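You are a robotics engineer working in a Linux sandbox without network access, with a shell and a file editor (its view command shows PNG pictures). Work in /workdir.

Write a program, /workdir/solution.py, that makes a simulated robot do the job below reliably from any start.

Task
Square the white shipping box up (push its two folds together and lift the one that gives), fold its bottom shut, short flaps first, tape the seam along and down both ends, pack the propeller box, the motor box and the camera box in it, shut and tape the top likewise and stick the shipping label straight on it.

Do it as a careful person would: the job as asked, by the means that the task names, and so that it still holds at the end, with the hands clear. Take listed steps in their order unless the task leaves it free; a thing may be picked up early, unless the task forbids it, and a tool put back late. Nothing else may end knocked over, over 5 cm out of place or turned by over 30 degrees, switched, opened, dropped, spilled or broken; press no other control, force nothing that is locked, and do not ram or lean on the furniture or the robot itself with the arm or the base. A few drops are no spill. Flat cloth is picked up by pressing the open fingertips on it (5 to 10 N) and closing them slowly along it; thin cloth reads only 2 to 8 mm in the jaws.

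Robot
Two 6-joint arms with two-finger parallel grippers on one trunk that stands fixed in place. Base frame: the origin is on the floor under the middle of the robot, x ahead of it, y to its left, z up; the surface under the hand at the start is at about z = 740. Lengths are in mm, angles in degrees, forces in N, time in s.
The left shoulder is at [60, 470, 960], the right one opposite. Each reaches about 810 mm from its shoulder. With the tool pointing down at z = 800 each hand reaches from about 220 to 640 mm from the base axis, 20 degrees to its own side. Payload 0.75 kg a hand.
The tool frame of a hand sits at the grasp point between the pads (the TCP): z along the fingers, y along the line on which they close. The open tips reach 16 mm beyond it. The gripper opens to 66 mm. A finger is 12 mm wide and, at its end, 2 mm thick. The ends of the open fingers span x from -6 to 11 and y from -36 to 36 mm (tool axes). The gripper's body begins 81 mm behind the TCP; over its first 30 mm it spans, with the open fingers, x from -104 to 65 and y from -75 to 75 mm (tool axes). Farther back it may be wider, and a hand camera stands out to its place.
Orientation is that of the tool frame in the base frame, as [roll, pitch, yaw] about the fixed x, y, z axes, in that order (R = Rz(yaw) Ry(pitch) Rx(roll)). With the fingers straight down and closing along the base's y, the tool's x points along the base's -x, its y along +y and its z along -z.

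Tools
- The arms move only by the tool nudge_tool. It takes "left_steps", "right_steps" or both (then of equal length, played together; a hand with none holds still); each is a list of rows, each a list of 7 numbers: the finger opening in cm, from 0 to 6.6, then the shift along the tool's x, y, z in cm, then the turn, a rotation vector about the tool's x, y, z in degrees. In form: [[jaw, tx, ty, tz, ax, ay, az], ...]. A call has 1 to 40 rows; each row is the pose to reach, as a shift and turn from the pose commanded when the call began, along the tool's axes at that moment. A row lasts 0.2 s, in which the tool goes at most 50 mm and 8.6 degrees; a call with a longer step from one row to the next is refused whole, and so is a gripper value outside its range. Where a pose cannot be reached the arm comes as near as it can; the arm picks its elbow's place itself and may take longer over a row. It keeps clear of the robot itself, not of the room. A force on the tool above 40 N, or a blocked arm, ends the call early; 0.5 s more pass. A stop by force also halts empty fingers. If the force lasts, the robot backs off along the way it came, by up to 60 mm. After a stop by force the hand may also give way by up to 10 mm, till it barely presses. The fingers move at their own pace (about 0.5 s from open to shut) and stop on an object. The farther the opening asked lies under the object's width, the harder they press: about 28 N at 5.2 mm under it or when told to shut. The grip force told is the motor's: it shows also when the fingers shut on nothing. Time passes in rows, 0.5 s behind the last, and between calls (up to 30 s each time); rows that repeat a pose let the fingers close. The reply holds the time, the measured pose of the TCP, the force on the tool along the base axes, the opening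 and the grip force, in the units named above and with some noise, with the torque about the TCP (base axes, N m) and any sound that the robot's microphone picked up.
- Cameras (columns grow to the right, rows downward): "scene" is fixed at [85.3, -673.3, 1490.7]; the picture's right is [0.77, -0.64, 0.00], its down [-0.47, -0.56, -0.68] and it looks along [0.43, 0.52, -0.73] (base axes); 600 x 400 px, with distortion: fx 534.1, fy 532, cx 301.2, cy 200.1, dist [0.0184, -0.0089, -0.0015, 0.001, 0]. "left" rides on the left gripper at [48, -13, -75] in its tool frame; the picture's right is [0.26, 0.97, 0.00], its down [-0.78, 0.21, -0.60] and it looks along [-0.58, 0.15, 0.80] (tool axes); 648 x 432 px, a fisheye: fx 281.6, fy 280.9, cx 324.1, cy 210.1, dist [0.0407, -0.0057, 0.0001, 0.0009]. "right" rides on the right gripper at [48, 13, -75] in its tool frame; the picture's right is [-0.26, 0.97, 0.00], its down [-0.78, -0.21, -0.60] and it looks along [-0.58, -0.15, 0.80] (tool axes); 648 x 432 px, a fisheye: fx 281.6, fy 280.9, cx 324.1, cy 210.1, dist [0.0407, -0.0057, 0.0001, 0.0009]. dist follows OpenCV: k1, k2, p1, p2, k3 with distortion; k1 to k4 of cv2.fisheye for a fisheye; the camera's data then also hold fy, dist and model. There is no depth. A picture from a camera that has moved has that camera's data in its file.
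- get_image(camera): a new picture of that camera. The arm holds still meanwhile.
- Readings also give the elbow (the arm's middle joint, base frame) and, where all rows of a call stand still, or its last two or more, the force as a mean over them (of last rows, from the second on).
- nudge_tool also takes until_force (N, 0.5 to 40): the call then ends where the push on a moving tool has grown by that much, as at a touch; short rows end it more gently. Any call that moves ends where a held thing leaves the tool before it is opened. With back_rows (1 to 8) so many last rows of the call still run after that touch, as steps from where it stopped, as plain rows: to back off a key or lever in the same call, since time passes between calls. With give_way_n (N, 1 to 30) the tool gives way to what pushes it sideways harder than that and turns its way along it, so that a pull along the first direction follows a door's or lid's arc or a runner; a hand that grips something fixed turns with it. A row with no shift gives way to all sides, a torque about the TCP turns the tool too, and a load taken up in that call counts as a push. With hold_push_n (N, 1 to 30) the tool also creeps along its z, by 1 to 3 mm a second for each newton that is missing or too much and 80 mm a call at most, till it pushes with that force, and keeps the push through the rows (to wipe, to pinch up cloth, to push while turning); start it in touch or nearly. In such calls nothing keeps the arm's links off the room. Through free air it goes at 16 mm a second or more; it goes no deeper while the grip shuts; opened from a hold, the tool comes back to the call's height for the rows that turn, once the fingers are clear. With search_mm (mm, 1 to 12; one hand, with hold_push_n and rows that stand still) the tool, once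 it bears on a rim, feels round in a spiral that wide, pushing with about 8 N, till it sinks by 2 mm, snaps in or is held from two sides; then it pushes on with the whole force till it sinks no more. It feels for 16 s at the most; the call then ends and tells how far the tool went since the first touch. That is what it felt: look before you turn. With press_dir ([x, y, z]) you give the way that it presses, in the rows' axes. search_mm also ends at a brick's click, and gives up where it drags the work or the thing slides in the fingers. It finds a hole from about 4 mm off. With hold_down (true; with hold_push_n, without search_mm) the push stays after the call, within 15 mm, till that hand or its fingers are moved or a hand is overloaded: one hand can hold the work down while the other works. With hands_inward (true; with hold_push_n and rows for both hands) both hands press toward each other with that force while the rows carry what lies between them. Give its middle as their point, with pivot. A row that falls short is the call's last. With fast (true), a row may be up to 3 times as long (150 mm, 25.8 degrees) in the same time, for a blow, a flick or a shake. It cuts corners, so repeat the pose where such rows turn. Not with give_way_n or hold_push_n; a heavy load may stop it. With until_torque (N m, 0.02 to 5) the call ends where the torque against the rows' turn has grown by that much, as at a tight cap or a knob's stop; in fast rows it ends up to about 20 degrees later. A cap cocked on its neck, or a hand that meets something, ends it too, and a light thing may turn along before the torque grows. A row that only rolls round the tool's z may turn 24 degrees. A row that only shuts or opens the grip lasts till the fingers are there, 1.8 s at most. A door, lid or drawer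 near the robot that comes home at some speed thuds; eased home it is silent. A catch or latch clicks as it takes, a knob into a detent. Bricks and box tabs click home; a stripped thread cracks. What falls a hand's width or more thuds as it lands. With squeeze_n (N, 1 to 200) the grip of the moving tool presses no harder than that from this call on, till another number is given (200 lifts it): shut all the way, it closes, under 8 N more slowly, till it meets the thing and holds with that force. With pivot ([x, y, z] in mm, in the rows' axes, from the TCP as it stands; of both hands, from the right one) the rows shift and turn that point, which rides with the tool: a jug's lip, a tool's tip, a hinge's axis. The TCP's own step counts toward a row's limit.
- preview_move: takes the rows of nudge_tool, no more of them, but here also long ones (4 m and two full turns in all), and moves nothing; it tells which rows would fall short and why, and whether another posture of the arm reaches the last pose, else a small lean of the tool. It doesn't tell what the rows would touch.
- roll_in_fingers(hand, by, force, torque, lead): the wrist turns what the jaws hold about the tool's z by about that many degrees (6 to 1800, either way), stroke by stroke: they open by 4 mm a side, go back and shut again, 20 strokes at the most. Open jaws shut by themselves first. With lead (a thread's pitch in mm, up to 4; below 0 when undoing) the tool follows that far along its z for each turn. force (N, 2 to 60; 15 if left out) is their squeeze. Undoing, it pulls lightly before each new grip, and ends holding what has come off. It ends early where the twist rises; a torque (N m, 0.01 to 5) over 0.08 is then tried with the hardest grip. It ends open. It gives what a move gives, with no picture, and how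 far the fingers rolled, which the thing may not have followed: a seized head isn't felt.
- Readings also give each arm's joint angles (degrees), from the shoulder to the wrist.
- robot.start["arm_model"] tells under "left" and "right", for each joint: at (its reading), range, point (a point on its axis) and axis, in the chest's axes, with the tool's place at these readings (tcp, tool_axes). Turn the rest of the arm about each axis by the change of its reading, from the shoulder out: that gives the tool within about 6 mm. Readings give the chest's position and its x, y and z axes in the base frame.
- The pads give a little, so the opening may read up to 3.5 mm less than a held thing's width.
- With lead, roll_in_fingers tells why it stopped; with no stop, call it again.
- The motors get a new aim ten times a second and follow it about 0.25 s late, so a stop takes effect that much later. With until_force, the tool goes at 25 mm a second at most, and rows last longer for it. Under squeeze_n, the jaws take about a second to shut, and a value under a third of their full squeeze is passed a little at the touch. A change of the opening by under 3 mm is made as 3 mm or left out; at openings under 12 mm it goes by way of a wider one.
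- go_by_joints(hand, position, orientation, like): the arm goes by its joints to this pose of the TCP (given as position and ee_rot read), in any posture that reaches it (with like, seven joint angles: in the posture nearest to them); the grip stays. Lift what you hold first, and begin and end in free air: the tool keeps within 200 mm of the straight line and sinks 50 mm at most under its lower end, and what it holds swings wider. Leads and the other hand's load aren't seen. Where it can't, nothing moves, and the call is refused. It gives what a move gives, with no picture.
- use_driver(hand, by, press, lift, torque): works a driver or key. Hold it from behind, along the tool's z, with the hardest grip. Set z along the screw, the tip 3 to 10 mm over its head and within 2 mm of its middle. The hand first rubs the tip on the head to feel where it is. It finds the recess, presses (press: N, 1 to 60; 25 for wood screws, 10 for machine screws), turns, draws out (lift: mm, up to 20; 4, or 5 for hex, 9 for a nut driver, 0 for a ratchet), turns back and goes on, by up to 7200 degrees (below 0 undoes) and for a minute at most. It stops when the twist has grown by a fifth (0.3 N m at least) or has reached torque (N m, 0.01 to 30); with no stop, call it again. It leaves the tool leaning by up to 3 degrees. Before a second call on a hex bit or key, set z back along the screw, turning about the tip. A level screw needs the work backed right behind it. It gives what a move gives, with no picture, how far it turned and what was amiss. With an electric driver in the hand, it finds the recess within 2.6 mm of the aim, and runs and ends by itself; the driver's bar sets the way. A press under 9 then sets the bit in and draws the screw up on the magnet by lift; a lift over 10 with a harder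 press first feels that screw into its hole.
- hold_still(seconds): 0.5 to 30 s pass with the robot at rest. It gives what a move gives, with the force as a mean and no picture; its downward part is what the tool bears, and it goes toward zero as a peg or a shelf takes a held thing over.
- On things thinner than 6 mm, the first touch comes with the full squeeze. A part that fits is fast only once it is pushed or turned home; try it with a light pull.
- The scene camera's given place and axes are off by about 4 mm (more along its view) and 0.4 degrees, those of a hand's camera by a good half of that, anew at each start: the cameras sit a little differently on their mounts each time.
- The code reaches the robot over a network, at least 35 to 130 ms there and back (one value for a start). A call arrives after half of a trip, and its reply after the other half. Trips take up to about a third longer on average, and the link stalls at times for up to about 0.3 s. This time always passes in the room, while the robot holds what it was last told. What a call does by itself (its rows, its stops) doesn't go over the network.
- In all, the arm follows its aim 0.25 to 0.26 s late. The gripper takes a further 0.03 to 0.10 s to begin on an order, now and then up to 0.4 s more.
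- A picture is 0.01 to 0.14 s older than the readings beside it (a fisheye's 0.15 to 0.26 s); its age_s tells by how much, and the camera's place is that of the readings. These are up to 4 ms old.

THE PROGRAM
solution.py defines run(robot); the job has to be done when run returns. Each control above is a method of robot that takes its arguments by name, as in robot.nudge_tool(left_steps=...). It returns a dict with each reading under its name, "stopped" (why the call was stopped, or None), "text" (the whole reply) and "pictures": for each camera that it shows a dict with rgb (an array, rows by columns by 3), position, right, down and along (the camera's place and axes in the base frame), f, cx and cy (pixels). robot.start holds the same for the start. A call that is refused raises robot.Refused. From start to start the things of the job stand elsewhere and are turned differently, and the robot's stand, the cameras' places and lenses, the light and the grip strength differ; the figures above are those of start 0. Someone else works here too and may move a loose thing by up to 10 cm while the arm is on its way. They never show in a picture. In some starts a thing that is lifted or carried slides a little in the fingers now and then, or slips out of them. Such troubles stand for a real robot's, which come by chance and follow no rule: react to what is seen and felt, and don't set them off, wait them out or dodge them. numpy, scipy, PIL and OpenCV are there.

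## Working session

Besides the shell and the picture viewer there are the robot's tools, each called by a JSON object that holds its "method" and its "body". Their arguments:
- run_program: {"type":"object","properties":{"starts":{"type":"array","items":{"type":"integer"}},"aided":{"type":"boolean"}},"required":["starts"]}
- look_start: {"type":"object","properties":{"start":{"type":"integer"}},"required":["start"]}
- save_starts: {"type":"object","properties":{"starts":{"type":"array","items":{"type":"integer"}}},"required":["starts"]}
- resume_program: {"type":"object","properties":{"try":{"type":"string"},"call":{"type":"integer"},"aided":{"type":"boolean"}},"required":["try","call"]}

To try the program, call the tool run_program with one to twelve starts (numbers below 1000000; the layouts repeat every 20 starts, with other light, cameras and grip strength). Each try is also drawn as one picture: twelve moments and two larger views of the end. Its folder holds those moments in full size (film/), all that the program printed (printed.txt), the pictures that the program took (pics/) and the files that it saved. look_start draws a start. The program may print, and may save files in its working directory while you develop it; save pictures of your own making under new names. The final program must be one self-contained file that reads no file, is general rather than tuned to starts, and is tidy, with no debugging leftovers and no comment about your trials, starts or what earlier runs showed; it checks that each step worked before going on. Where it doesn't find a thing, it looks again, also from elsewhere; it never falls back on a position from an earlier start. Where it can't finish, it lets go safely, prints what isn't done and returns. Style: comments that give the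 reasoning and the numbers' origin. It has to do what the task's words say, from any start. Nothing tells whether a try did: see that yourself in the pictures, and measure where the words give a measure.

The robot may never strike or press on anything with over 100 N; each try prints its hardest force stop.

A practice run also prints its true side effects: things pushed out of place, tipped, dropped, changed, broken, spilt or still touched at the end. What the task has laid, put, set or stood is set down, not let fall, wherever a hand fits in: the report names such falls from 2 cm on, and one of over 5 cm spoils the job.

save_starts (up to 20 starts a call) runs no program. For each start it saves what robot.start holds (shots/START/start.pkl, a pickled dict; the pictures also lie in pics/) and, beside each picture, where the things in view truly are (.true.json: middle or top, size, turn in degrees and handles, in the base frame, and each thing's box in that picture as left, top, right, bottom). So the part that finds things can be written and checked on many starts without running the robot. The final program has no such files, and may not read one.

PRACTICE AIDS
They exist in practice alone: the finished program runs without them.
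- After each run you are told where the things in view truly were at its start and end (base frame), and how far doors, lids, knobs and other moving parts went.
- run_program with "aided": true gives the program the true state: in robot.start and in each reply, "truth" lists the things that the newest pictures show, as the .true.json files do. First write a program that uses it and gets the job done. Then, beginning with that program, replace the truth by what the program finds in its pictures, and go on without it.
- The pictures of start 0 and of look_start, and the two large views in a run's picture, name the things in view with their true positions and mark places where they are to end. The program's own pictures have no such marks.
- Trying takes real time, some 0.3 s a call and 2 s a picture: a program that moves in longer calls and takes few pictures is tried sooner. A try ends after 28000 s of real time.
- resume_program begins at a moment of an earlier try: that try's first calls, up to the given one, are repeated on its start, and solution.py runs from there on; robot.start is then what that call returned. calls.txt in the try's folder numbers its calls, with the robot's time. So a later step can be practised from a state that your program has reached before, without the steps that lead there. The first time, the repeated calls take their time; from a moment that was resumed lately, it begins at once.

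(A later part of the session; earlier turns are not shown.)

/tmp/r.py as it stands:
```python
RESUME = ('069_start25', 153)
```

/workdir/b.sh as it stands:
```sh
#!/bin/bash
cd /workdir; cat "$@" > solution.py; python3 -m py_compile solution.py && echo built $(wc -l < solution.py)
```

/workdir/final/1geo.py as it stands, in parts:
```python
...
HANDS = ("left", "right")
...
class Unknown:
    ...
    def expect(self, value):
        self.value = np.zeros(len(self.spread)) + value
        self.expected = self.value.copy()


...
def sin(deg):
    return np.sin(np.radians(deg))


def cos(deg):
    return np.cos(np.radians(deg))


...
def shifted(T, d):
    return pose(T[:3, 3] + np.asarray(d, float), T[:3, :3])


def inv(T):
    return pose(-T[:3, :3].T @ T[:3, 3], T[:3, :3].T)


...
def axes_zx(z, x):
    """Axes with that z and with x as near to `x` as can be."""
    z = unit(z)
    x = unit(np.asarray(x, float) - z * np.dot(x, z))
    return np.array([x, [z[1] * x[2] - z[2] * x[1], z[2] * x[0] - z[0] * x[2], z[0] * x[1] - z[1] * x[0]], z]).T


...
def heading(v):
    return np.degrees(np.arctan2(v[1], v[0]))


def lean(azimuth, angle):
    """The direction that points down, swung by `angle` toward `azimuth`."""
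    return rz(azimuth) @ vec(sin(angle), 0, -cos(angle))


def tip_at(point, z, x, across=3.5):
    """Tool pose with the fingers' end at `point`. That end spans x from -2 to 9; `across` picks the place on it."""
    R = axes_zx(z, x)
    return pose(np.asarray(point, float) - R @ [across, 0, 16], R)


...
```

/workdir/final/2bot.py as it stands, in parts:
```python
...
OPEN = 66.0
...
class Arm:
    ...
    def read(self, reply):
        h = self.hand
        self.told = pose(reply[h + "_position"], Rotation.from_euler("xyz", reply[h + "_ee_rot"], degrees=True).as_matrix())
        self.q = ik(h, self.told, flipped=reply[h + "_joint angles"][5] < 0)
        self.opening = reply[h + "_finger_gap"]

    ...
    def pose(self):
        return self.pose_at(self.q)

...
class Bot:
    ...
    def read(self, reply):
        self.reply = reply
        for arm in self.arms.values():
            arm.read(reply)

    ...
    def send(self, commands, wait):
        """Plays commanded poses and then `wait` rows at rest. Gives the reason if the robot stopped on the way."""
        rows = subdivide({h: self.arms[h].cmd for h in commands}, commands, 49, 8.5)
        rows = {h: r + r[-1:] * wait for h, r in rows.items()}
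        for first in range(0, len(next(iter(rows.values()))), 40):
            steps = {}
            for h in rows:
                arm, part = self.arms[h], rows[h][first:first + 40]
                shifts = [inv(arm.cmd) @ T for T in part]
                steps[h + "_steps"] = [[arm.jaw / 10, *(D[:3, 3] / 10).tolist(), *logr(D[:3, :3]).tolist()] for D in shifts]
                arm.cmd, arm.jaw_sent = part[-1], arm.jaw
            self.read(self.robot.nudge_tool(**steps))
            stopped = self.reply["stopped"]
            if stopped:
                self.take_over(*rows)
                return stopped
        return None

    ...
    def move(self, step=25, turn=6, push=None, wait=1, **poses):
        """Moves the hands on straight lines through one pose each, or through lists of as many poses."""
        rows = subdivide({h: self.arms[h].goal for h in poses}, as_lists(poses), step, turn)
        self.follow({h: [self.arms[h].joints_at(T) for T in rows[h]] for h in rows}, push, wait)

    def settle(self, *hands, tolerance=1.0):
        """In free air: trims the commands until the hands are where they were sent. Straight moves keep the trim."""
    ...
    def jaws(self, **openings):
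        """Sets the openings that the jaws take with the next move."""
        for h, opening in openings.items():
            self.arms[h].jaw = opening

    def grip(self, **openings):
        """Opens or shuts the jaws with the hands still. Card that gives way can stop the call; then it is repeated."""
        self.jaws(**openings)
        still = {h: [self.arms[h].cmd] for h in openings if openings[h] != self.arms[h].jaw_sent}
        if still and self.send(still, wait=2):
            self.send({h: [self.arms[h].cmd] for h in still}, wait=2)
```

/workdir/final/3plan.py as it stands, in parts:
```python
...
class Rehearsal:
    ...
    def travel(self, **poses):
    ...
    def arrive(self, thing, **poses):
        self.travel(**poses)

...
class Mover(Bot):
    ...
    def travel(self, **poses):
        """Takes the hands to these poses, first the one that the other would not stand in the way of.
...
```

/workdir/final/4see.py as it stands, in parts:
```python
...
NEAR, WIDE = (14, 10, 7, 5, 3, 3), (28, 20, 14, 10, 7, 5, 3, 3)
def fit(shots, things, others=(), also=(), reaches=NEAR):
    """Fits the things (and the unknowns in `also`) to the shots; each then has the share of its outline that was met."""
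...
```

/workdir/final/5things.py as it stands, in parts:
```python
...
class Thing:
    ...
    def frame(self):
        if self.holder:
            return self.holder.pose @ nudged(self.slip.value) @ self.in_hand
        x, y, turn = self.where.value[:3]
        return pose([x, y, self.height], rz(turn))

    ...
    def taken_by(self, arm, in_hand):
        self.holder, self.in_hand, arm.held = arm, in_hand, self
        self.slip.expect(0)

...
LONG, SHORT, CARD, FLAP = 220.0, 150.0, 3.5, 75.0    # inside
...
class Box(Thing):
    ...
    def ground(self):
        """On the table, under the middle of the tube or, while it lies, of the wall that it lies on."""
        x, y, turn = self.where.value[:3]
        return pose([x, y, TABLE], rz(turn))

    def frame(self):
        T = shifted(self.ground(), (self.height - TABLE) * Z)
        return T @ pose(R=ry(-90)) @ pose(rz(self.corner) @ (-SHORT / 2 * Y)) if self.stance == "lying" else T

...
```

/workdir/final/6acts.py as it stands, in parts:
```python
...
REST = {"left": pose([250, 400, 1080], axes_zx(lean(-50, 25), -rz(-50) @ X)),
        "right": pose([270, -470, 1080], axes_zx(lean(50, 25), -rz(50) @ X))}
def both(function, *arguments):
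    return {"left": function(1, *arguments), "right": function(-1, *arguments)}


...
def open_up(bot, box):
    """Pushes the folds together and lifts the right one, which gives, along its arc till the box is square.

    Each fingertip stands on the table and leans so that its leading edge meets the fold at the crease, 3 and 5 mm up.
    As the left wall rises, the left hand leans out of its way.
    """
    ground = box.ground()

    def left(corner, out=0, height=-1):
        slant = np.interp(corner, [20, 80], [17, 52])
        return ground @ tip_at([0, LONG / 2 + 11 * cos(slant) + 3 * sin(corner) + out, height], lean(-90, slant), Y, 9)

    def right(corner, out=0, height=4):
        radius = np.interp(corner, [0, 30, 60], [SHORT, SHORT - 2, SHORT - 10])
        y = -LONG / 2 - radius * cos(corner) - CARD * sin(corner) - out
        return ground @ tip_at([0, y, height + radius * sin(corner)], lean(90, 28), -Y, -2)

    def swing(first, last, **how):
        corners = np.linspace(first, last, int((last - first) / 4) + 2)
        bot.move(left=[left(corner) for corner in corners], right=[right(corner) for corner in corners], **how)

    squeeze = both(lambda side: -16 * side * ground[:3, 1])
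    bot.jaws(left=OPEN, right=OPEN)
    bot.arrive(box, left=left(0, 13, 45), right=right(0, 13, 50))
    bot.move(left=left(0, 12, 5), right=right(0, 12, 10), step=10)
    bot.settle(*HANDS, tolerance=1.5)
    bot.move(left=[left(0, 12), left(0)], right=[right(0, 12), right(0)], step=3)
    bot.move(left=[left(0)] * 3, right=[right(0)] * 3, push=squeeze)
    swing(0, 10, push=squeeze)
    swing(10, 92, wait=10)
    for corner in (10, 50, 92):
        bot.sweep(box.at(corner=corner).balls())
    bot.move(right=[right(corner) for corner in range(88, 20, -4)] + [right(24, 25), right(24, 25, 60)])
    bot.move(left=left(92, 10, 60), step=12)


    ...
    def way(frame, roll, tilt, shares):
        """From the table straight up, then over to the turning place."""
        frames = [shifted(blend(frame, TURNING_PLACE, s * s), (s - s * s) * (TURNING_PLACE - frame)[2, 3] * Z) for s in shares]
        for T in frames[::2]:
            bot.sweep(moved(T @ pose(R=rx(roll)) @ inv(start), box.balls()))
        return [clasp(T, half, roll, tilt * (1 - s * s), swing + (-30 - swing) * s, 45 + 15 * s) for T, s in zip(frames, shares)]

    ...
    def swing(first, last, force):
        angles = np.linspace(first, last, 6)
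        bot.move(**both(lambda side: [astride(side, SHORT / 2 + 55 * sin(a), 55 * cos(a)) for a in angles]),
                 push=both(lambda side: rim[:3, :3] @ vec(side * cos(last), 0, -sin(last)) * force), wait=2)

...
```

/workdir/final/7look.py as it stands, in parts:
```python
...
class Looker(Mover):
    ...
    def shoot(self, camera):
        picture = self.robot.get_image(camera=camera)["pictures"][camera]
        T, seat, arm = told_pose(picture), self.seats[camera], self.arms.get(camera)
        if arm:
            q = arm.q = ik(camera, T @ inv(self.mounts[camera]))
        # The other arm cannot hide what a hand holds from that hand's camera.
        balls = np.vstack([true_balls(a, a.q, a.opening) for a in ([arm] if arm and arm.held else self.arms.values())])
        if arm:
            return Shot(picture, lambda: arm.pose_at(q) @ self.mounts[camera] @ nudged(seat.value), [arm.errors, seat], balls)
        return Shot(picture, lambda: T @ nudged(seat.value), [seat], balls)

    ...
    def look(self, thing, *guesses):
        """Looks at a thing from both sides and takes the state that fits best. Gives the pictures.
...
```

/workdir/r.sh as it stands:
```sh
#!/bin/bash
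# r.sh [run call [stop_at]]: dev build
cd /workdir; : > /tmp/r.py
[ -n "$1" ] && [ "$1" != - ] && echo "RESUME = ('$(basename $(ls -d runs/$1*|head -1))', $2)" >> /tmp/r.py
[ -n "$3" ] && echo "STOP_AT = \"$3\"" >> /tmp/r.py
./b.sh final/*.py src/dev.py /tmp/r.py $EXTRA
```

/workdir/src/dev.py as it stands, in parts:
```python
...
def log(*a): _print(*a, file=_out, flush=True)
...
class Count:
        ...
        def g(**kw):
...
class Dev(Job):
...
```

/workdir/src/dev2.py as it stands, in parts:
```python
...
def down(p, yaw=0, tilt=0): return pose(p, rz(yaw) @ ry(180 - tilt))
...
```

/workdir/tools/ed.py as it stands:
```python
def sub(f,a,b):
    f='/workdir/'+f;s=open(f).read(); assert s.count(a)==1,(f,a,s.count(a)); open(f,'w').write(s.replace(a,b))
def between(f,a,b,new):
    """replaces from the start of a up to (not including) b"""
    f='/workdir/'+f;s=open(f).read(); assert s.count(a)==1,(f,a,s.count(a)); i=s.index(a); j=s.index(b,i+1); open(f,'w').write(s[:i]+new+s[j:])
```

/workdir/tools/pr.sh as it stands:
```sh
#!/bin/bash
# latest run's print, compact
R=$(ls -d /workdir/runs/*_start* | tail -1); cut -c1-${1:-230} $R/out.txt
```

```bash
cd /workdir; cat > /tmp/e.py <<'E'
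exec(open('/workdir/tools/ed.py').read())
f='final/6acts.py'
sub(f,'''    Each fingertip stands on the table and leans so that its leading edge meets the fold at the crease, 3 and 5 mm up.
    As the left wall rises, the left hand leans out of its way.
''','''    A push above or below a fold's crease keeps the box shut. So each fingertip, 11 mm wide, is pressed on the table and
    leans till its leading corner is at the crease, 3 and 7 mm up. As the left wall rises, the left hand leans out of its way.
''')
sub(f,'''    def right(corner, out=0, height=4):
        radius = np.interp(corner, [0, 30, 60], [SHORT, SHORT - 2, SHORT - 10])
        y = -LONG / 2 - radius * cos(corner) - CARD * sin(corner) - out
        return ground @ tip_at([0, y, height + radius * sin(corner)], lean(90, 28), -Y, -2)
''','''    def right(corner, out=0, height=-1):
        radius, slant = np.interp(corner, [0, 30, 60], [SHORT, SHORT - 2, SHORT - 10]), np.interp(corner, [10, 40], [37, 28])
        y = -LONG / 2 - radius * cos(corner) - CARD * sin(corner) - out
        return ground @ tip_at([0, y, height + 11 * sin(slant) + radius * sin(corner)], lean(90, slant), -Y, -2)
''')
between(f,"    squeeze = both(lambda side: -16 * side * ground[:3, 1])","    swing(10, 92, wait=10)",'''    def pushing(force, *down):
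        return both(lambda side: -force * side * ground[:3, 1] - down[side < 0] * Z)

    bot.jaws(left=OPEN, right=OPEN)
    bot.arrive(box, left=left(0, 13, 45), right=right(0, 13, 45))
    bot.move(left=left(0, 12, 6), right=right(0, 12, 6), step=10)
    bot.settle(*HANDS, tolerance=1.5)
    bot.move(left=[left(0, 9), left(0)], right=[right(0, 9), right(0)], step=3, push=pushing(0, 5, 3))
    bot.move(left=[left(0)] * 3, right=[right(0)] * 3, push=pushing(21, 5, 3))
    swing(0, 10, push=pushing(21, 5, 0))
''')
E
cat tools/ed.py; python3 /tmp/e.py; sed -n '/^def open_up/,/^def stand_up/p' final/6acts.py
```

```text
def sub(f,a,b):
    f='/workdir/'+f;s=open(f).read(); assert s.count(a)==1,(f,a,s.count(a)); open(f,'w').write(s.replace(a,b))
def between(f,a,b,new):
    """replaces from the start of a up to (not including) b"""
    f='/workdir/'+f;s=open(f).read(); assert s.count(a)==1,(f,a,s.count(a)); i=s.index(a); j=s.index(b,i+1); open(f,'w').write(s[:i]+new+s[j:])
def open_up(bot, box):
    """Pushes the folds together and lifts the right one, which gives, along its arc till the box is square.

    A push above or below a fold's crease keeps the box shut. So each fingertip, 11 mm wide, is pressed on the table and
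    leans till its leading corner is at the crease, 3 and 7 mm up. As the left wall rises, the left hand leans out of its way.
    """
    ground = box.ground()

    def left(corner, out=0, height=-1):
        slant = np.interp(corner, [20, 80], [17, 52])
        return ground @ tip_at([0, LONG / 2 + 11 * cos(slant) + 3 * sin(corner) + out, height], lean(-90, slant), Y, 9)

    def right(corner, out=0, height=-1):
        radius, slant = np.interp(corner, [0, 30, 60], [SHORT, SHORT - 2, SHORT - 10]), np.interp(corner, [10, 40], [37, 28])
        y = -LONG / 2 - radius * cos(corner) - CARD * sin(corner) - out
        return ground @ tip_at([0, y, height + 11 * sin(slant) + radius * sin(corner)], lean(90, slant), -Y, -2)

    def swing(first, last, **how):
        corners = np.linspace(first, last, int((last - first) / 4) + 2)
        bot.move(left=[left(corner) for corner in corners], right=[right(corner) for corner in corners], **how)

    def pushing(force, *down):
        return both(lambda side: -force * side * ground[:3, 1] - down[side < 0] * Z)

    bot.jaws(left=OPEN, right=OPEN)
    bot.arrive(box, left=left(0, 13, 45), right=right(0, 13, 45))
    bot.move(left=left(0, 12, 6), right=right(0, 12, 6), step=10)
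    bot.settle(*HANDS, tolerance=1.5)
    bot.move(left=[left(0, 9), left(0)], right=[right(0, 9), right(0)], step=3, push=pushing(0, 5, 3))
    bot.move(left=[left(0)] * 3, right=[right(0)] * 3, push=pushing(21, 5, 3))
    swing(0, 10, push=pushing(21, 5, 0))
    swing(10, 92, wait=10)
    for corner in (10, 50, 92):
        bot.sweep(box.at(corner=corner).balls())
    bot.move(right=[right(corner) for corner in range(88, 20, -4)] + [right(24, 25), right(24, 25, 60)])
    bot.move(left=left(92, 10, 60), step=12)


def stand_up(bot, box, target, facing):
```

```bash
cd /workdir; cat > /tmp/e.py <<'E'
exec(open('/workdir/tools/ed.py').read())
f='final/6acts.py'
sub(f,'''    swing(10, 92, wait=10)
''','''    swing(10, 26, push=pushing(12, 3, 0))
    swing(26, 92, wait=10)
''')
E
python3 /tmp/e.py; ./r.sh 069_start23 507
```

```text
built 2284
```

{"method": "resume_program", "body": {"try": "069_start23", "call": 507, "aided": true}}

```text
start 23: the program ran to its end; ended at 1868 s after 473 calls; force stops 1, the hardest at 40 N; side effects: none; picture: runs/076_start23/film.png
truly, at the start (base frame, mm): white shipping box middle [305.0, -140.0, 742.0], turned -87.0 degrees; propeller box middle [365.0, 80.0, 755.0], turned -74.0 degrees; white shipping box inside top [261.0, -143.0, 818.0], turned -87.0 degrees; motor box middle [236.0, 113.0, 760.0], turned 98.0 degrees; camera box middle [264.0, 274.0, 757.0], turned 118.0 degrees; shipping label middle [487.0, 36.0, 815.0], turned -115.0 degrees; white shipping box front top flap middle [394.0, -135.0, 742.0], turned to 0.0 degrees (shut 90.0, open 0.0); white shipping box left top flap middle [388.0, -100.0, 748.0], turned to 0.0 degrees (shut 90.0, open 0.0); white shipping box back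 top flap middle [403.0, -285.0, 751.0], turned to 0.0 degrees (shut 90.0, open 0.0); white shipping box left wall middle [303.0, -105.0, 748.0], turned to 2.0 degrees (shut 90.0, open 0.0); white shipping box back wall middle [314.0, -290.0, 751.0], turned to 178.0 degrees (shut 90.0, open 0.0); white shipping box right top flap middle [401.0, -320.0, 744.0], turned to -0.0 degrees (shut 90.0, open 0.0); white shipping box right wall middle [316.0, -325.0, 744.0], turned to 2.0 degrees (shut 90.0, open 0.0); white shipping box front bottom flap middle [216.0, -146.0, 742.0], turned to 0.0 degrees (shut 90.0, open 0.0); white shipping box left bottom flap middle [218.0, -111.0, 748.0], turned to 0.0 degrees (shut 90.0, open 0.0); white shipping box back bottom flap middle [225.0, -295.0, 751.0], turned to 0.0 degrees (shut 90.0, open 0.0)
truly, at the end (base frame, mm): white shipping box middle [335.0, -173.0, 792.0], turned 146.0 degrees; shipping label middle [487.0, 36.0, 815.0], turned -115.0 degrees; green clip-in battery middle [330.0, 497.0, 754.0], turned -90.0 degrees; nose camera middle [232.0, 530.0, 750.0], turned -90.0 degrees; purple flight controller middle [230.0, 600.0, 745.0], turned -90.0 degrees; top plate middle [333.0, 590.0, 747.0], turned -90.0 degrees; white shipping box front top flap middle [356.0, -141.0, 843.0], turned to 90.2 degrees (shut 90.0, open 0.0); white shipping box left top flap middle [439.0, -150.0, 839.0], turned to 89.9 degrees (shut 90.0, open 0.0); blue tape gun middle [379.0, -759.0, 769.0], turned 14.0 degrees
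truly, parts that move: white shipping box front top flap turns from 90 (shut) to 0 (open) degrees: 0 at the start, -67 to 90.3 on the way, 90.2 at the end; white shipping box left top flap turns from 90 (shut) to 0 (open) degrees: 0 at the start, -0.4 to 144.5 on the way, 89.9 at the end; white shipping box back top flap turns from 90 (shut) to 0 (open) degrees: 0 at the start, -63.7 to 90.3 on the way, 90.2 at the end; white shipping box left wall turns from 90 (shut) to 0 (open) degrees: 2 at the start, 2 to 130.4 on the way, 89.9 at the end; white shipping box back wall turns from 90 (shut) to 0 (open) degrees: 178 at the start, 49.6 to 178 on the way, 90.1 at the end; white shipping box right top flap turns from 90 (shut) to 0 (open) degrees: -0 at the start, -0.5 to 145.9 on the way, 89.9 at the end; white shipping box right wall turns from 90 (shut) to 0 (open) degrees: 2 at the start, 2 to 130.4 on the way, 89.9 at the end; white shipping box front bottom flap turns from 90 (shut) to 0 (open) degrees: 0 at the start, -1.5 to 90.3 on the way, 90 at the end
While trying to tape the top: no room to tape the shipping box.
While trying to tape the top: the tape gun has left the fingers.
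While trying to tape the top: the tape gun has left the fingers.
While trying to lay the tape gun ready: no room to pick the tape gun.
While trying to lay the tape gun ready: no room to pick the tape gun.
While trying to lay the tape gun ready: no room to pick the tape gun.
While trying to lay the tape gun ready: no room to pick the tape gun.
While trying to lay the tape gun ready: no room to pick the tape gun.
Giving up: could not lay the tape gun ready. Not done: lay the tape gun ready; tape the top; stick the label on; put the tape gun back.
```

```bash
cd /workdir; tools/pr.sh 200
```

```text
STEP 507 fold the top's long flaps t=0 cpu=1
  507 fold shippi room 38 ((35, 35),)
  call 519 STOP stopped in row 8 (right hand): the force on the tool passed its limit at 40 N (the readings are from []
   530 look on bottom [ 373.9 -100.1   54.6   89.9] fl [86. 86. 49. 45.] met 0.81 | off [-1.7  2.4  0.2] yaw 144.0 tilt 90 BB=90 BT=47 BW=90 FB=90 FT=47 LB=90 LT=87 LW=90 RT=87 RW=90
STEP 530 tape the top t=992 cpu=2
  530 pick tape g room 21 ()
  543 tape shippi room -5 (55, 0)
PRINT While trying to tape the top: no room to tape the shipping box.
  543 put tape g room 28 ()
   544 hold tape gun [ 421.  -673.8  844.6] 3.8 met 0.68 | off [-1.  -0.8  2.6] yaw 4.0 tilt 11 moved [-0.9 -0.1  4.9] [ 0.2 11.6  0.7]
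   559 look on bottom [ 373.9 -100.    54.7   90. ] fl [86. 86. 48. 45.] met 0.81 | off [-1.5  2.3  0.2] yaw 144.0 tilt 90 BT=47 BW=90 FB=90 FT=47 LB=90 LT=87 LW=90 RT=87 RW=90
STEP 559 tape the top t=1041 cpu=3
  559 pick tape g room 24 ()
  call 570 STOP stopped in row 8 (right hand): the held thing left the tool; the commanded pose is now the measured  []
PRINT While trying to tape the top: the tape gun has left the fingers.
   579 look on bottom [ 373.8 -100.3   54.6   89.9] fl [86. 86. 49. 45.] met -1.00 | off [-1.7  2.1  0.2] yaw 144.0 tilt 90 BT=47 BW=90 FB=90 FT=47 LB=90 LT=87 LW=90 RT=87 RW=90
   584 look tape gun [ 404.3 -697.1  769. ] 6.2 met -1.00 | off [2.3 1.9 0. ] yaw 5.0 tilt 0
STEP 584 tape the top t=1088 cpu=4
  584 pick tape g room 6 ()
  597 tape shippi room -4 (55, 0)
    heard 613:rip 614:rip, snap, rip, rip 617:rip 618:rip 622:rip, rip, rip, rip 623:rip 635:snap
  636 put tape g room 9 ()
   637 hold tape gun [ 251.2  -17.9 1099.6] -52.4 met 0.60 | off [-2.8 -0.9  0.6] yaw -43.0 tilt 88 moved [ 1.1 -0.6 -1.2] [ 0.7 -7.  -1.2]
   657 look on bottom [ 387.3 -108.6   56.3   90. ] fl [90. 90. 91. 90.] met 0.77 | off [-1.3  2.6  0.2] yaw 146.0 tilt 90 BT=90 BW=90 FB=90 FT=90 LB=90 LT=90 LW=90 RT=90 RW=90
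    tape ............... ..........##### #####################################
    share (5, 2, 8) 14 0.00
    share (5, 2, 8) 14 0.00
STEP 657 tape the top t=1231 cpu=6
  657 shove shippi room 1 (0, 50, -30) [ 374.8 -108.7   56.6   90. ]
   678 look on bottom [ 375.9 -106.6   56.8   89.8] fl [90. 90. 90. 90.] met 0.76 | off [-1.3  2.3  0.2] yaw 146.0 tilt 90 BT=90 BW=90 FB=90 FT=90 LT=90 LW=90 RT=90 RW=90
    tape ............... ..........##### #####################################
  678 pick tape g room 6 ()
  call 689 STOP stopped in row 8 (right hand): the held thing left the tool; the commanded pose is now the measured  []
PRINT While trying to tape the top: the tape gun has left the fingers.
   698 look on bottom [ 375.8 -106.7   56.8   89.8] fl [90. 90. 91. 91.] met -1.00 | off [-1.4  2.2  0.2] yaw 146.0 tilt 90 BT=90 BW=90 FT=90 LT=90 LW=90 RT=90 RW=90
    tape ............... ..........##### #####################################
   703 look tape gun [ 382.6 -755.9  769. ] 14.9 met -1.00 | off [3.6 3.1 0. ] yaw 14.0 tilt 0
STEP 703 lay the tape gun ready t=1345 cpu=33
  703 pick tape g room -9 ()
PRINT While trying to lay the tape gun ready: no room to pick the tape gun.
   708 look on bottom [ 376.  -107.1   56.9   89.7] fl [90. 90. 91. 91.] met -1.00 | off [-1.2  1.8  0.2] yaw 146.0 tilt 90 BT=90 BW=90 FT=90 LT=90 LW=90 RT=90 RW=90
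    tape ............... ..........##### #####################################
   758 look tape gun [ 382.2 -756.6  769. ] 14.6 met -1.00 | off [3.2 2.4 0. ] yaw 14.0 tilt 0
STEP 758 lay the tape gun ready t=1450 cpu=35
  758 pick tape g room -9 ()
PRINT While trying to lay the tape gun ready: no room to pick the tape gun.
   763 look on bottom [ 375.7 -106.9   56.8   89.8] fl [90. 90. 91. 90.] met -1.00 | off [-1.6  2.1  0.2] yaw 146.0 tilt 90 BT=90 BW=90 FT=90 LT=90 LW=90 RT=90 RW=90
    tape ............... ..........##### #####################################
   813 look tape gun [ 382.4 -756.9  769. ] 14.5 met -1.00 | off [3.4 2.1 0. ] yaw 14.0 tilt 0
STEP 813 lay the tape gun ready t=1554 cpu=38
  813 pick tape g room -9 ()
PRINT While trying to lay the tape gun ready: no room to pick the tape gun.
   818 look on bottom [ 375.9 -107.    56.8   89.8] fl [90. 90. 91. 91.] met -1.00 | off [-1.4  2.   0.2] yaw 146.0 tilt 90 BT=90 BW=90 FT=90 LT=90 LW=90 RT=90 RW=90
    tape ............... ..........##### #####################################
   868 look tape gun [ 381.9 -757.   769. ] 14.8 met -1.00 | off [2.9 2.  0. ] yaw 14.0 tilt 0
STEP 868 lay the tape gun ready t=1658 cpu=41
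  868 pick tape g room -9 ()
PRINT While trying to lay the tape gun ready: no room to pick the tape gun.
   873 look on bottom [ 376.1 -107.3   56.7   89.8] fl [90. 90. 91. 91.] met -1.00 | off [-1.3  1.7  0.2] yaw 146.0 tilt 90 BT=90 BW=90 FT=90 LT=90 LW=90 RT=90 RW=90
    tape ............... ..........##### #####################################
   923 look tape gun [ 381.7 -756.5  769. ] 14.8 met -1.00 | off [2.7 2.5 0. ] yaw 14.0 tilt 0
STEP 923 lay the tape gun ready t=1762 cpu=43
  923 pick tape g room -9 ()
PRINT While trying to lay the tape gun ready: no room to pick the tape gun.
   928 look on bottom [ 375.7 -107.    56.8   89.8] fl [90. 90. 91. 91.] met -1.00 | off [-1.5  1.9  0.2] yaw 146.0 tilt 90 BT=90 BW=90 FT=90 LT=90 LW=90 RT=90 RW=90
    tape ............... ..........##### #####################################
   978 look tape gun [ 382.3 -756.6  769. ] 14.7 met -1.00 | off [3.3 2.4 0. ] yaw 14.0 tilt 0
PRINT Giving up: could not lay the tape gun ready. Not done: lay the tape gun ready; tape the top; stick the label on; put the tape gun back.
END 980 t=1868 cpu=46
```

View /workdir/runs/076_start23/film.png

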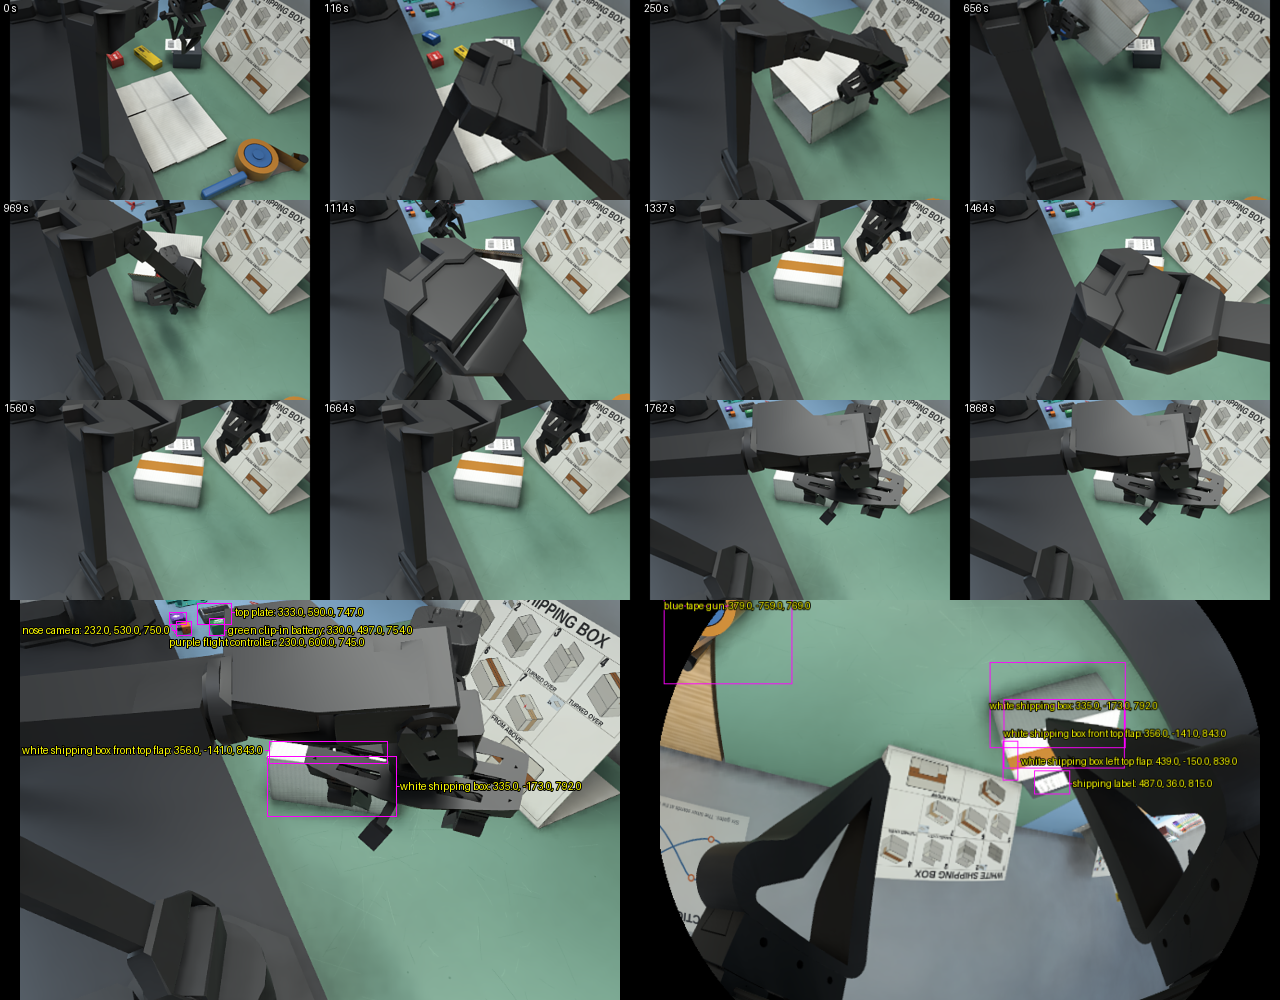

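```bash
cd /workdir; sed -n '531,545p;560,572p;585,600p;679,690p' runs/076_start23/calls.txt | tr '\n' ';' | sed 's/nudge_tool/N/g; s/get_image/I/g'; grep -n "hold tape\|pick tape\|put tape" runs/069_start23/out.txt runs/069_start30/out.txt runs/072*/out.txt | cut -c1-220
```

```text
531 996.2 s N;532 997.7 s N;533 1006.4 s N;534 1007.4 s N;535 1007.5 s I;536 1007.7 s I;537 1009.3 s N;538 1011.1 s N;539 1012.1 s N;540 1012.9 s N;541 1014.3 s N;542 1014.4 s I;543 1016.7 s N;544 1016.9 s I;545 1018.4 s N;560 1045.1 s N;561 1046.5 s N;562 1055.2 s N;563 1056.2 s N;564 1056.3 s I;565 1056.5 s I;566 1058.1 s N;567 1060.0 s N;568 1061.4 s N;569 1061.5 s I;570 1064.2 s N;571 1065.0 s go_by_joints;572 1066.4 s N;585 1089.3 s N;586 1090.9 s N;587 1098.6 s N;588 1098.7 s I;589 1098.8 s I;590 1100.5 s N;591 1101.3 s N;592 1102.2 s N;593 1103.0 s N;594 1104.8 s N;595 1106.2 s N;596 1106.3 s I;597 1108.6 s N;598 1108.8 s I;599 1110.0 s N;600 1114.1 s N;679 1301.0 s N;680 1302.4 s N;681 1311.1 s N;682 1312.1 s N;683 1312.2 s I;684 1312.3 s I;685 1314.0 s N;686 1315.8 s N;687 1317.2 s N;688 1317.3 s I;689 1320.2 s N;690 1321.2 s go_by_joints;runs/069_start23/out.txt:10:  51 pick tape g room 69 ()
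runs/069_start23/out.txt:12:   59 hold tape gun [ 436.4 -498.1  770.2] 1.6 met 0.74 | off [1.4 0.9 1.2] yaw 1.0 tilt 0 grasp moved [ 0.1 -0.2  2.2] [-0.1 -0.  -1.4] gap 21.6
runs/069_start23/out.txt:13:  60 put tape g room 49 ()
runs/069_start23/out.txt:14:   61 hold tape gun [ 435.1 -497.1  846.6] 2.8 met 0.78 | off [ 0.1  0.9 -1.4] yaw 3.0 tilt 3 grasp moved [-0.1  0.4 -2.3] [ 0.2 -3.4  0.7] gap 21.6
runs/069_start23/out.txt:15:   63 hold tape gun [ 419.1 -679.1  837. ] 0.0 met 0.70 | off [ 2.1  0.9 -1. ] yaw 0.0 tilt 0 grasp moved [-0.   0.  -0.1] [ 0.  -0.4 -0. ] gap 21.6
runs/069_start23/out.txt:55:  253 pick tape g room 20 ()
runs/069_start23/out.txt:57:   263 hold tape gun [ 418.1 -677.9  771.5] 1.2 met 0.58 | off [0.1 0.1 2.5] yaw 0.0 tilt 0 grasp moved [ 1.9 -0.2  2. ] [ 0.8 -2.7  0.1] gap 21.6
runs/069_start23/out.txt:59:   265 hold tape gun [ 415.8 -677.3  850.1] 1.9 met 0.55 | off [0.8 0.7 2.1] yaw 1.0 tilt 1 grasp moved [ 1.9 -0.2  2. ] [ 0.9 -2.3  0.5] gap 21.6
runs/069_start23/out.txt:61:   277 hold tape gun [ 517.5 -224.   988. ] 125.7 met 0.70 | off [-3.5 -1.   1. ] yaw 120.0 tilt 93 grasp moved [-0.1  0.4  2.3] [0.2 2.5 0.1] gap 21.6
runs/069_start23/out.txt:63:  306 put tape g room 23 ()
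runs/069_start23/out.txt:64:   307 hold tape gun [ 240.8   22.2 1175.1] -41.9 met 0.70 | off [-4.2 -2.8  2.1] yaw -39.0 tilt 91 grasp moved [-1.  -0.6 -1.4] [ 0.2 -0.8 -1. ] gap 22.0
runs/069_start23/out.txt:65:   310 hold tape gun [ 422.8 -676.1  838.6] 1.8 met 0.61 | off [-1.2 -1.1  4.6] yaw 2.0 tilt 3 grasp moved [-2.3 -0.  -0.7] [ 1.1 -0.3  1. ] gap 21.6
runs/069_start30/out.txt:10:  51 pick tape g room 78 ()
runs/069_start30/out.txt:12:   65 hold tape gun [ 417.6 -566.5  768.7] 9.8 met 0.71 | off [-1.4 -1.5 -0.3] yaw 10.0 tilt 0 grasp moved [ 0.1 -0.2  0.5] [ 0.1 -0.8 -1.3] gap 21.8
runs/069_start30/out.txt:13:  66 put tape g room 67 ()
runs/069_start30/out.txt:14:   67 hold tape gun [ 411.4 -567.5  832.9] 11.5 met 0.60 | off [-2.6 -1.5  3.9] yaw 11.0 tilt 26 grasp moved [ 0.7 -0.2 -0.3] [  0.5 -22.1   1.9] gap 21.8
runs/069_start30/out.txt:15:   69 hold tape gun [ 398.5 -699.6  823.3] 19.6 met 0.64 | off [-4.5 -1.6  2.3] yaw 20.0 tilt 21 grasp moved [ 3.8 -0.  -0.1] [ -0.9 -20.8   0. ] gap 21.8
runs/069_start30/out.txt:57:  266 pick tape g room 34 ()
runs/069_start30/out.txt:59:   274 hold tape gun [ 403.9 -700.7  770.2] 21.0 met 0.52 | off [-3.1 -2.7  1.2] yaw 20.0 tilt 0 grasp moved [ 2.7 -0.4  1.3] [ 0.2 -1.5 -0.1] gap 21.8
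runs/069_start30/out.txt:61:   276 hold tape gun [ 399.4 -699.9  848.4] 21.6 met 0.63 | off [-2.6 -2.9  2.4] yaw 21.0 tilt 3 grasp moved [ 2.5 -0.4  3.5] [1.  1.6 1.1] gap 21.8
runs/069_start30/out.txt:62:   290 hold tape gun [ 518.5 -205.8  987. ] 126.8 met 0.75 | off [-1.5 -6.8  0. ] yaw 123.0 tilt 92 grasp moved [-0.2 -0.   2. ] [-0.   1.8  0.1] gap 21.8
runs/069_start30/out.txt:64:  321 put tape g room 30 ()
runs/069_start30/out.txt:65:   322 hold tape gun [ 250.6   49.9 1169. ] -49.8 met 0.77 | off [ 0.6 -3.1  2. ] yaw -46.0 tilt 90 grasp moved [-1.2 -1.1 -1.9] [ 1.5 -2.2 -2.2] gap 22.4
runs/069_start30/out.txt:66:   325 hold tape gun [ 403.6 -695.1  836.2] 22.2 met 0.68 | off [-4.4 -5.1  4.2] yaw 23.0 tilt 6 grasp moved [-0.1  0.8  1.7] [0.1 4.2 2.2] gap 21.8
runs/069_start30/out.txt:72:  337 pick tape g room 34 ()
runs/069_start30/out.txt:74:   351 hold tape gun [ 408.9 -695.3  769.7] 21.7 met 0.55 | off [-2.1 -1.3  0.7] yaw 21.0 tilt 0 grasp moved [ 2.3 -0.1  0. ] [ 0.5 -2.4 -0.2] gap 21.8
runs/069_start30/out.txt:76:   353 hold tape gun [ 404.8 -695.6  847.5] 22.5 met 0.68 | off [-3.2 -2.6  2.5] yaw 23.0 tilt 3 grasp moved [2.  0.1 3.5] [1.2 1.3 0.8] gap 21.8
runs/069_start30/out.txt:77:   364 hold tape gun [ 518.5 -207.1  985.8] 127.4 met 0.72 | off [-1.5 -7.1 -0.2] yaw 122.0 tilt 92 grasp moved [-0.1  0.1  2.1] [0.2 1.8 0. ] gap 21.8
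runs/069_start30/out.txt:79:  392 put tape g room 27 ()
runs/069_start30/out.txt:80:   393 hold tape gun [ 248.5   49.1 1170.2] -49.9 met 0.75 | off [-0.5 -3.9  3.2] yaw -46.0 tilt 90 grasp moved [-1.1 -0.9 -0.7] [ 1.7 -2.4 -1.5] gap 22.1
runs/069_start30/out.txt:81:   396 hold tape gun [ 401.4 -697.5  835.2] 22.9 met 0.66 | off [-5.6 -4.5  5.2] yaw 24.0 tilt 8 grasp moved [-0.   1.1  2.9] [-2.   7.7  1.1] gap 21.8
runs/069_start30/out.txt:87:  410 pick tape g room 34 ()
runs/069_start30/out.txt:89:   424 hold tape gun [ 412.8 -697.5  769.2] 22.6 met 0.53 | off [-2.2 -1.5  0.2] yaw 21.0 tilt 0 grasp moved [ 2.  -0.1 -0.3] [-0.4 -1.8 -0.5] gap 21.8
runs/069_start30/out.txt:91:   426 hold tape gun [ 409.7 -697.7  845.2] 23.3 met 0.64 | off [-2.3 -1.7  1.2] yaw 23.0 tilt 4 grasp moved [1.7 0.2 1.9] [0.1 1.8 0.8] gap 21.8
runs/069_start30/out.txt:92:   440 hold tape gun [ 520.2 -212.9  987.4] 125.8 met 0.76 | off [-0.8 -5.9 -0.6] yaw 121.0 tilt 93 grasp moved [-0.2 -0.2  2.8] [0.7 1.7 0.3] gap 21.8
runs/069_start30/out.txt:94:  467 put tape g room 28 ()
runs/069_start30/out.txt:95:   468 hold tape gun [ 254.5   44.6 1173.3] -50.2 met 0.75 | off [ 0.5 -3.4  2.3] yaw -46.0 tilt 90 grasp moved [-1.  -0.9 -1.9] [ 1.2 -2.5 -1.2] gap 22.1
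runs/069_start30/out.txt:96:   471 hold tape gun [ 402.2 -697.3  836.2] 22.4 met 0.68 | off [-5.8 -4.3  4.2] yaw 22.0 tilt 5 grasp moved [-0.1  0.8  4. ] [-1.4  4.9  1. ] gap 21.8
runs/069_start30/out.txt:102:  482 pick tape g room 35 ()
runs/069_start30/out.txt:104:   495 hold tape gun [ 412.2 -697.5  769.5] 21.0 met 0.59 | off [-2.8 -1.5  0.5] yaw 20.0 tilt 0 grasp moved [ 1.6 -0.  -0.4] [ 0.3 -2.1 -0.3] gap 21.8
runs/069_start30/out.txt:106:   497 hold tape gun [ 408.5 -696.5  846.3] 22.0 met 0.63 | off [-2.5 -2.5  2.3] yaw 22.0 tilt 4 grasp moved [1.2 0.2 1.5] [0.3 1.7 0.8] gap 21.8
runs/069_start30/out.txt:107:   508 hold tape gun [ 521.5 -215.9  985.8] 125.9 met 0.72 | off [-1.5 -5.9 -0.2] yaw 121.0 tilt 92 grasp moved [-0.2 -0.1  2.7] [0.3 2.  0.2] gap 21.8
runs/069_start30/out.txt:109:  540 put tape g room 29 ()
runs/069_start30/out.txt:110:   541 hold tape gun [ 255.3   40.8 1166.3] -49.9 met 0.75 | off [ 0.3 -4.2  2.3] yaw -47.0 tilt 89 grasp moved [-1.9 -1.  -1.7] [ 1.7 -1.9 -2.3] gap 22.4
runs/069_start30/out.txt:111:   544 hold tape gun [ 403.  -696.4  832.4] 22.1 met 0.76 | off [-5.  -4.4  4.4] yaw 23.0 tilt 8 grasp moved [-0.1  0.5  2.1] [0.1 6.7 2.2] gap 21.8
runs/069_start30/out.txt:119:  579 pick tape g room 34 ()
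runs/069_start30/out.txt:121:   588 hold tape gun [ 411.5 -697.6  769.7] 22.9 met 0.58 | off [-2.5 -2.6  0.7] yaw 22.0 tilt 0 grasp moved [2.1 0.1 0.2] [-0.1 -2.  -0. ] gap 21.8
runs/069_start30/out.txt:123:   590 hold tape gun [ 408.2 -695.5  847.2] 23.5 met 0.60 | off [-2.8 -2.5  2.2] yaw 23.0 tilt 3 grasp moved [1.7 0.  1.9] [0.3 1.3 0.8] gap 21.8
runs/069_start30/out.txt:124:   600 hold tape gun [ 528.7 -189.1  984.7] 131.5 met 0.76 | off [-0.3 -6.1 -1.3] yaw 125.0 tilt 92 grasp moved [-0.2 -0.   0.6] [-0.3  1.4  0.2] gap 21.8
runs/069_start30/out.txt:126:  631 put tape g room 31 ()
runs/069_start30/out.txt:127:   632 hold tape gun [ 252.    57.1 1170.5] -48.7 met 0.74 | off [ 2.  -3.9  1.5] yaw -44.0 tilt 89 grasp moved [-1.1 -0.6 -1.7] [ 1.3 -2.6 -1.3] gap 22.1
runs/069_start30/out.txt:128:   635 hold tape gun [ 404.  -698.   836.6] 21.4 met 0.66 | off [-4.  -4.   3.6] yaw 22.0 tilt 5 grasp moved [-0.1  0.4  2.5] [0.6 3.4 1.4] gap 21.8
runs/072_start30/out.txt:2:  266 pick tape g room 34 ()
runs/072_start30/out.txt:27:  340 put tape g room 30 ()
runs/072_start30/out.txt:28:   344 hold tape gun [ 401.1 -698.5  835. ] 22.6 met 0.72 | off [-4.9 -6.5  3. ] yaw 24.0 tilt 7 moved [-0.1  1.   3.2] [0.5 5.6 3.4]
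```

```bash
cd /workdir; cat > src/scan_gun.py <<'E'
def scan(s):
    gun = s.gun; home = gun.frame(); s.travel(left=REST['left'])
    def tr():
        s.shoot('right'); g = s.robot.truth['blue tape gun']; return np.array(g['centre'], float), g.get('tilt'), np.array(g['handles'][0], float)
    for x, z, slant, sign in SCAN:
        grasp = pose([x, -17, z], axes_zx(lean(0, slant), sign * X))
        def above(height): return dict(right=shifted(gun.frame() @ grasp, height * Z))
        s.jaws(right=39); s.arrive(gun, **above(75))
        for height in (45, 0):
            s.move(**above(height), step=10); s.settle('right')
        G = gun.frame(); rel = (inv(G) @ s.pose('right'))[:3, 3]; c0 = tr()[0]
        s.grip(right=0); gap0, f0 = s.arms['right'].opening, s.reply['right_grip_force']
        gun.taken_by(s.arms['right'], inv(grasp)); out = []
        try:
            for height in (25, 50, 50):
                s.move(right=shifted(G @ grasp, height * Z), step=12, wait=3); c, tilt, h = tr(); out.append('%s/%.0f' % (tilt, c[2] - c0[2]))
            s.move(right=shifted(home @ grasp, 8 * Z), step=10)
        except Hindered as e: out.append('LOST'); s.move(right=shifted(G @ grasp, 40 * Z))
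        s.arms['right'].held = gun.holder = None
        if 'LOST' not in out: s.move(right=home @ grasp, step=3)
        s.grip(right=39); s.move(right=shifted(home @ grasp, 75 * Z), step=15)
        log((x, z, slant, sign), 'rel', rel, 'off', G[:3, 3] - c0, 'gap', gap0, 'F', f0, *out)
        shot = s.shoot('right'); gun.where.expect([*home[:2, 3], heading(home[:, 0])]); fit([shot], [gun], reaches=WIDE)
        if gun.met < 0.5: s.look(gun)
    raise SystemExit
Dev.tape_seam = scan
E
cat > /tmp/y.py <<'E'
SCAN = [(-44, z, 35, 1) for z in (4, 1, 7, -2, 10, 4, 13)] + [(-39, z, 35, 1) for z in (1, 4, 7, 10)] + [(-40, z, 0, -1) for z in (1, 4, 7, 10, 13)]
E
EXTRA="src/scan_gun.py /tmp/y.py" ./r.sh 069_start23 253; grep -n "^STEP" runs/069_start23/out.txt
```

```text
built 2311
9:STEP 51 lay the tape gun ready t=97 cpu=5
17:STEP 73 open the flat box t=127 cpu=5
34:STEP 146 stand the box bottom up t=264 cpu=14
43:STEP 181 square the box t=332 cpu=16
46:STEP 199 fold the bottom's short flaps t=370 cpu=17
51:STEP 238 fold the bottom's long flaps t=453 cpu=39
54:STEP 253 tape the bottom t=476 cpu=40
70:STEP 325 turn the box over t=620 cpu=42
73:STEP 348 bend the long top flaps out t=683 cpu=53
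78:STEP 382 pack the propeller box t=740 cpu=60
87:STEP 411 pack the motor box t=785 cpu=61
96:STEP 438 pack the camera box t=824 cpu=62
105:STEP 472 fold the top's short flaps t=870 cpu=62
111:STEP 507 fold the top's long flaps t=960 cpu=109
116:STEP 518 fold the top's long flaps t=975 cpu=110
121:STEP 531 fold the top's long flaps t=1038 cpu=147
126:STEP 544 fold the top's long flaps t=1101 cpu=187
131:STEP 556 fold the top's long flaps t=1161 cpu=227
```

{"method": "resume_program", "body": {"try": "069_start23", "call": 253, "aided": true}}

```text
start 23: the program ran to its end; ended at 1208 s after 616 calls; force stops 0; side effects: none; picture: runs/077_start23/film.png
truly, at the start (base frame, mm): white shipping box middle [305.0, -140.0, 742.0], turned -87.0 degrees; propeller box middle [365.0, 80.0, 755.0], turned -74.0 degrees; white shipping box inside top [261.0, -143.0, 818.0], turned -87.0 degrees; motor box middle [236.0, 113.0, 760.0], turned 98.0 degrees; camera box middle [264.0, 274.0, 757.0], turned 118.0 degrees; shipping label middle [487.0, 36.0, 815.0], turned -115.0 degrees; white shipping box front top flap middle [394.0, -135.0, 742.0], turned to 0.0 degrees (shut 90.0, open 0.0); white shipping box left top flap middle [388.0, -100.0, 748.0], turned to 0.0 degrees (shut 90.0, open 0.0); white shipping box back top flap middle [403.0, -285.0, 751.0], turned to 0.0 degrees (shut 90.0, open 0.0); white shipping box left wall middle [303.0, -105.0, 748.0], turned to 2.0 degrees (shut 90.0, open 0.0); white shipping box back wall middle [314.0, -290.0, 751.0], turned to 178.0 degrees (shut 90.0, open 0.0); white shipping box right top flap middle [401.0, -320.0, 744.0], turned to -0.0 degrees (shut 90.0, open 0.0); white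 shipping box right wall middle [316.0, -325.0, 744.0], turned to 2.0 degrees (shut 90.0, open 0.0); white shipping box front bottom flap middle [216.0, -146.0, 742.0], turned to 0.0 degrees (shut 90.0, open 0.0); white shipping box left bottom flap middle [218.0, -111.0, 748.0], turned to 0.0 degrees (shut 90.0, open 0.0); white shipping box back bottom flap middle [225.0, -295.0, 751.0], turned to 0.0 degrees (shut 90.0, open 0.0)
truly, at the end (base frame, mm): white shipping box middle [299.0, -134.0, 866.0], turned -42.0 degrees; propeller box middle [413.0, 338.0, 755.0], turned 0.0 degrees; white shipping box inside top [350.0, -77.0, 911.0], turned -42.0 degrees; motor box middle [337.0, 259.0, 760.0], turned 180.0 degrees; camera box middle [258.0, 319.0, 757.0], turned 180.0 degrees; shipping label middle [487.0, 36.0, 815.0], turned -115.0 degrees; green clip-in battery middle [330.0, 497.0, 754.0], turned -90.0 degrees; nose camera middle [232.0, 530.0, 750.0], turned -90.0 degrees; white shipping box front bottom flap middle [318.0, -113.0, 943.0], turned to 47.3 degrees (shut 90.0, open 0.0); purple flight controller middle [230.0, 600.0, 745.0], turned -90.0 degrees; top plate middle [333.0, 590.0, 747.0], turned -90.0 degrees; white shipping box right bottom flap middle [407.0, -126.0, 915.0], turned to 87.6 degrees (shut 90.0, open 0.0); blue tape gun middle [414.0, -679.0, 769.0], turned 4.0 degrees; white shipping box right wall middle [435.0, -152.0, 866.0], turned to 88.9 degrees (shut 90.0, open 0.0)
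truly, parts that move: white shipping box front top flap turns from 90 (shut) to 0 (open) degrees: 0 at the start, 0 to 2.2 on the way, 2 at the end; white shipping box left top flap turns from 90 (shut) to 0 (open) degrees: 0 at the start, 0 to 0 on the way, 0 at the end; white shipping box back top flap turns from 90 (shut) to 0 (open) degrees: 0 at the start, -0.7 to 1.3 on the way, -0.6 at the end; white shipping box left wall turns from 90 (shut) to 0 (open) degrees: 2 at the start, 2 to 130.4 on the way, 88.9 at the end; white shipping box back wall turns from 90 (shut) to 0 (open) degrees: 178 at the start, 49.6 to 178 on the way, 91.1 at the end; white shipping box right top flap turns from 90 (shut) to 0 (open) degrees: -0 at the start, -0 to -0 on the way, -0 at the end; white shipping box right wall turns from 90 (shut) to 0 (open) degrees: 2 at the start, 2 to 130.4 on the way, 88.9 at the end; white shipping box front bottom flap turns from 90 (shut) to 0 (open) degrees: 0 at the start, -1.5 to 90.3 on the way, 47.3 at the end
While trying to tape the bottom: the tape gun has left the fingers.
While trying to tape the bottom: the tape gun has been moved.
While trying to tape the bottom: the tape gun has been moved.
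While trying to tape the bottom: the tape gun has been moved.
While trying to tape the bottom: the tape gun has left the fingers.
Giving up: could not tape the bottom. Not done: tape the bottom; turn the box over; bend the long top flaps out; pack the propeller box; pack the motor box; pack the camera box; fold the top's short flaps; fold the top's long flaps; tape the top; stick the label on; put the tape gun back.
```

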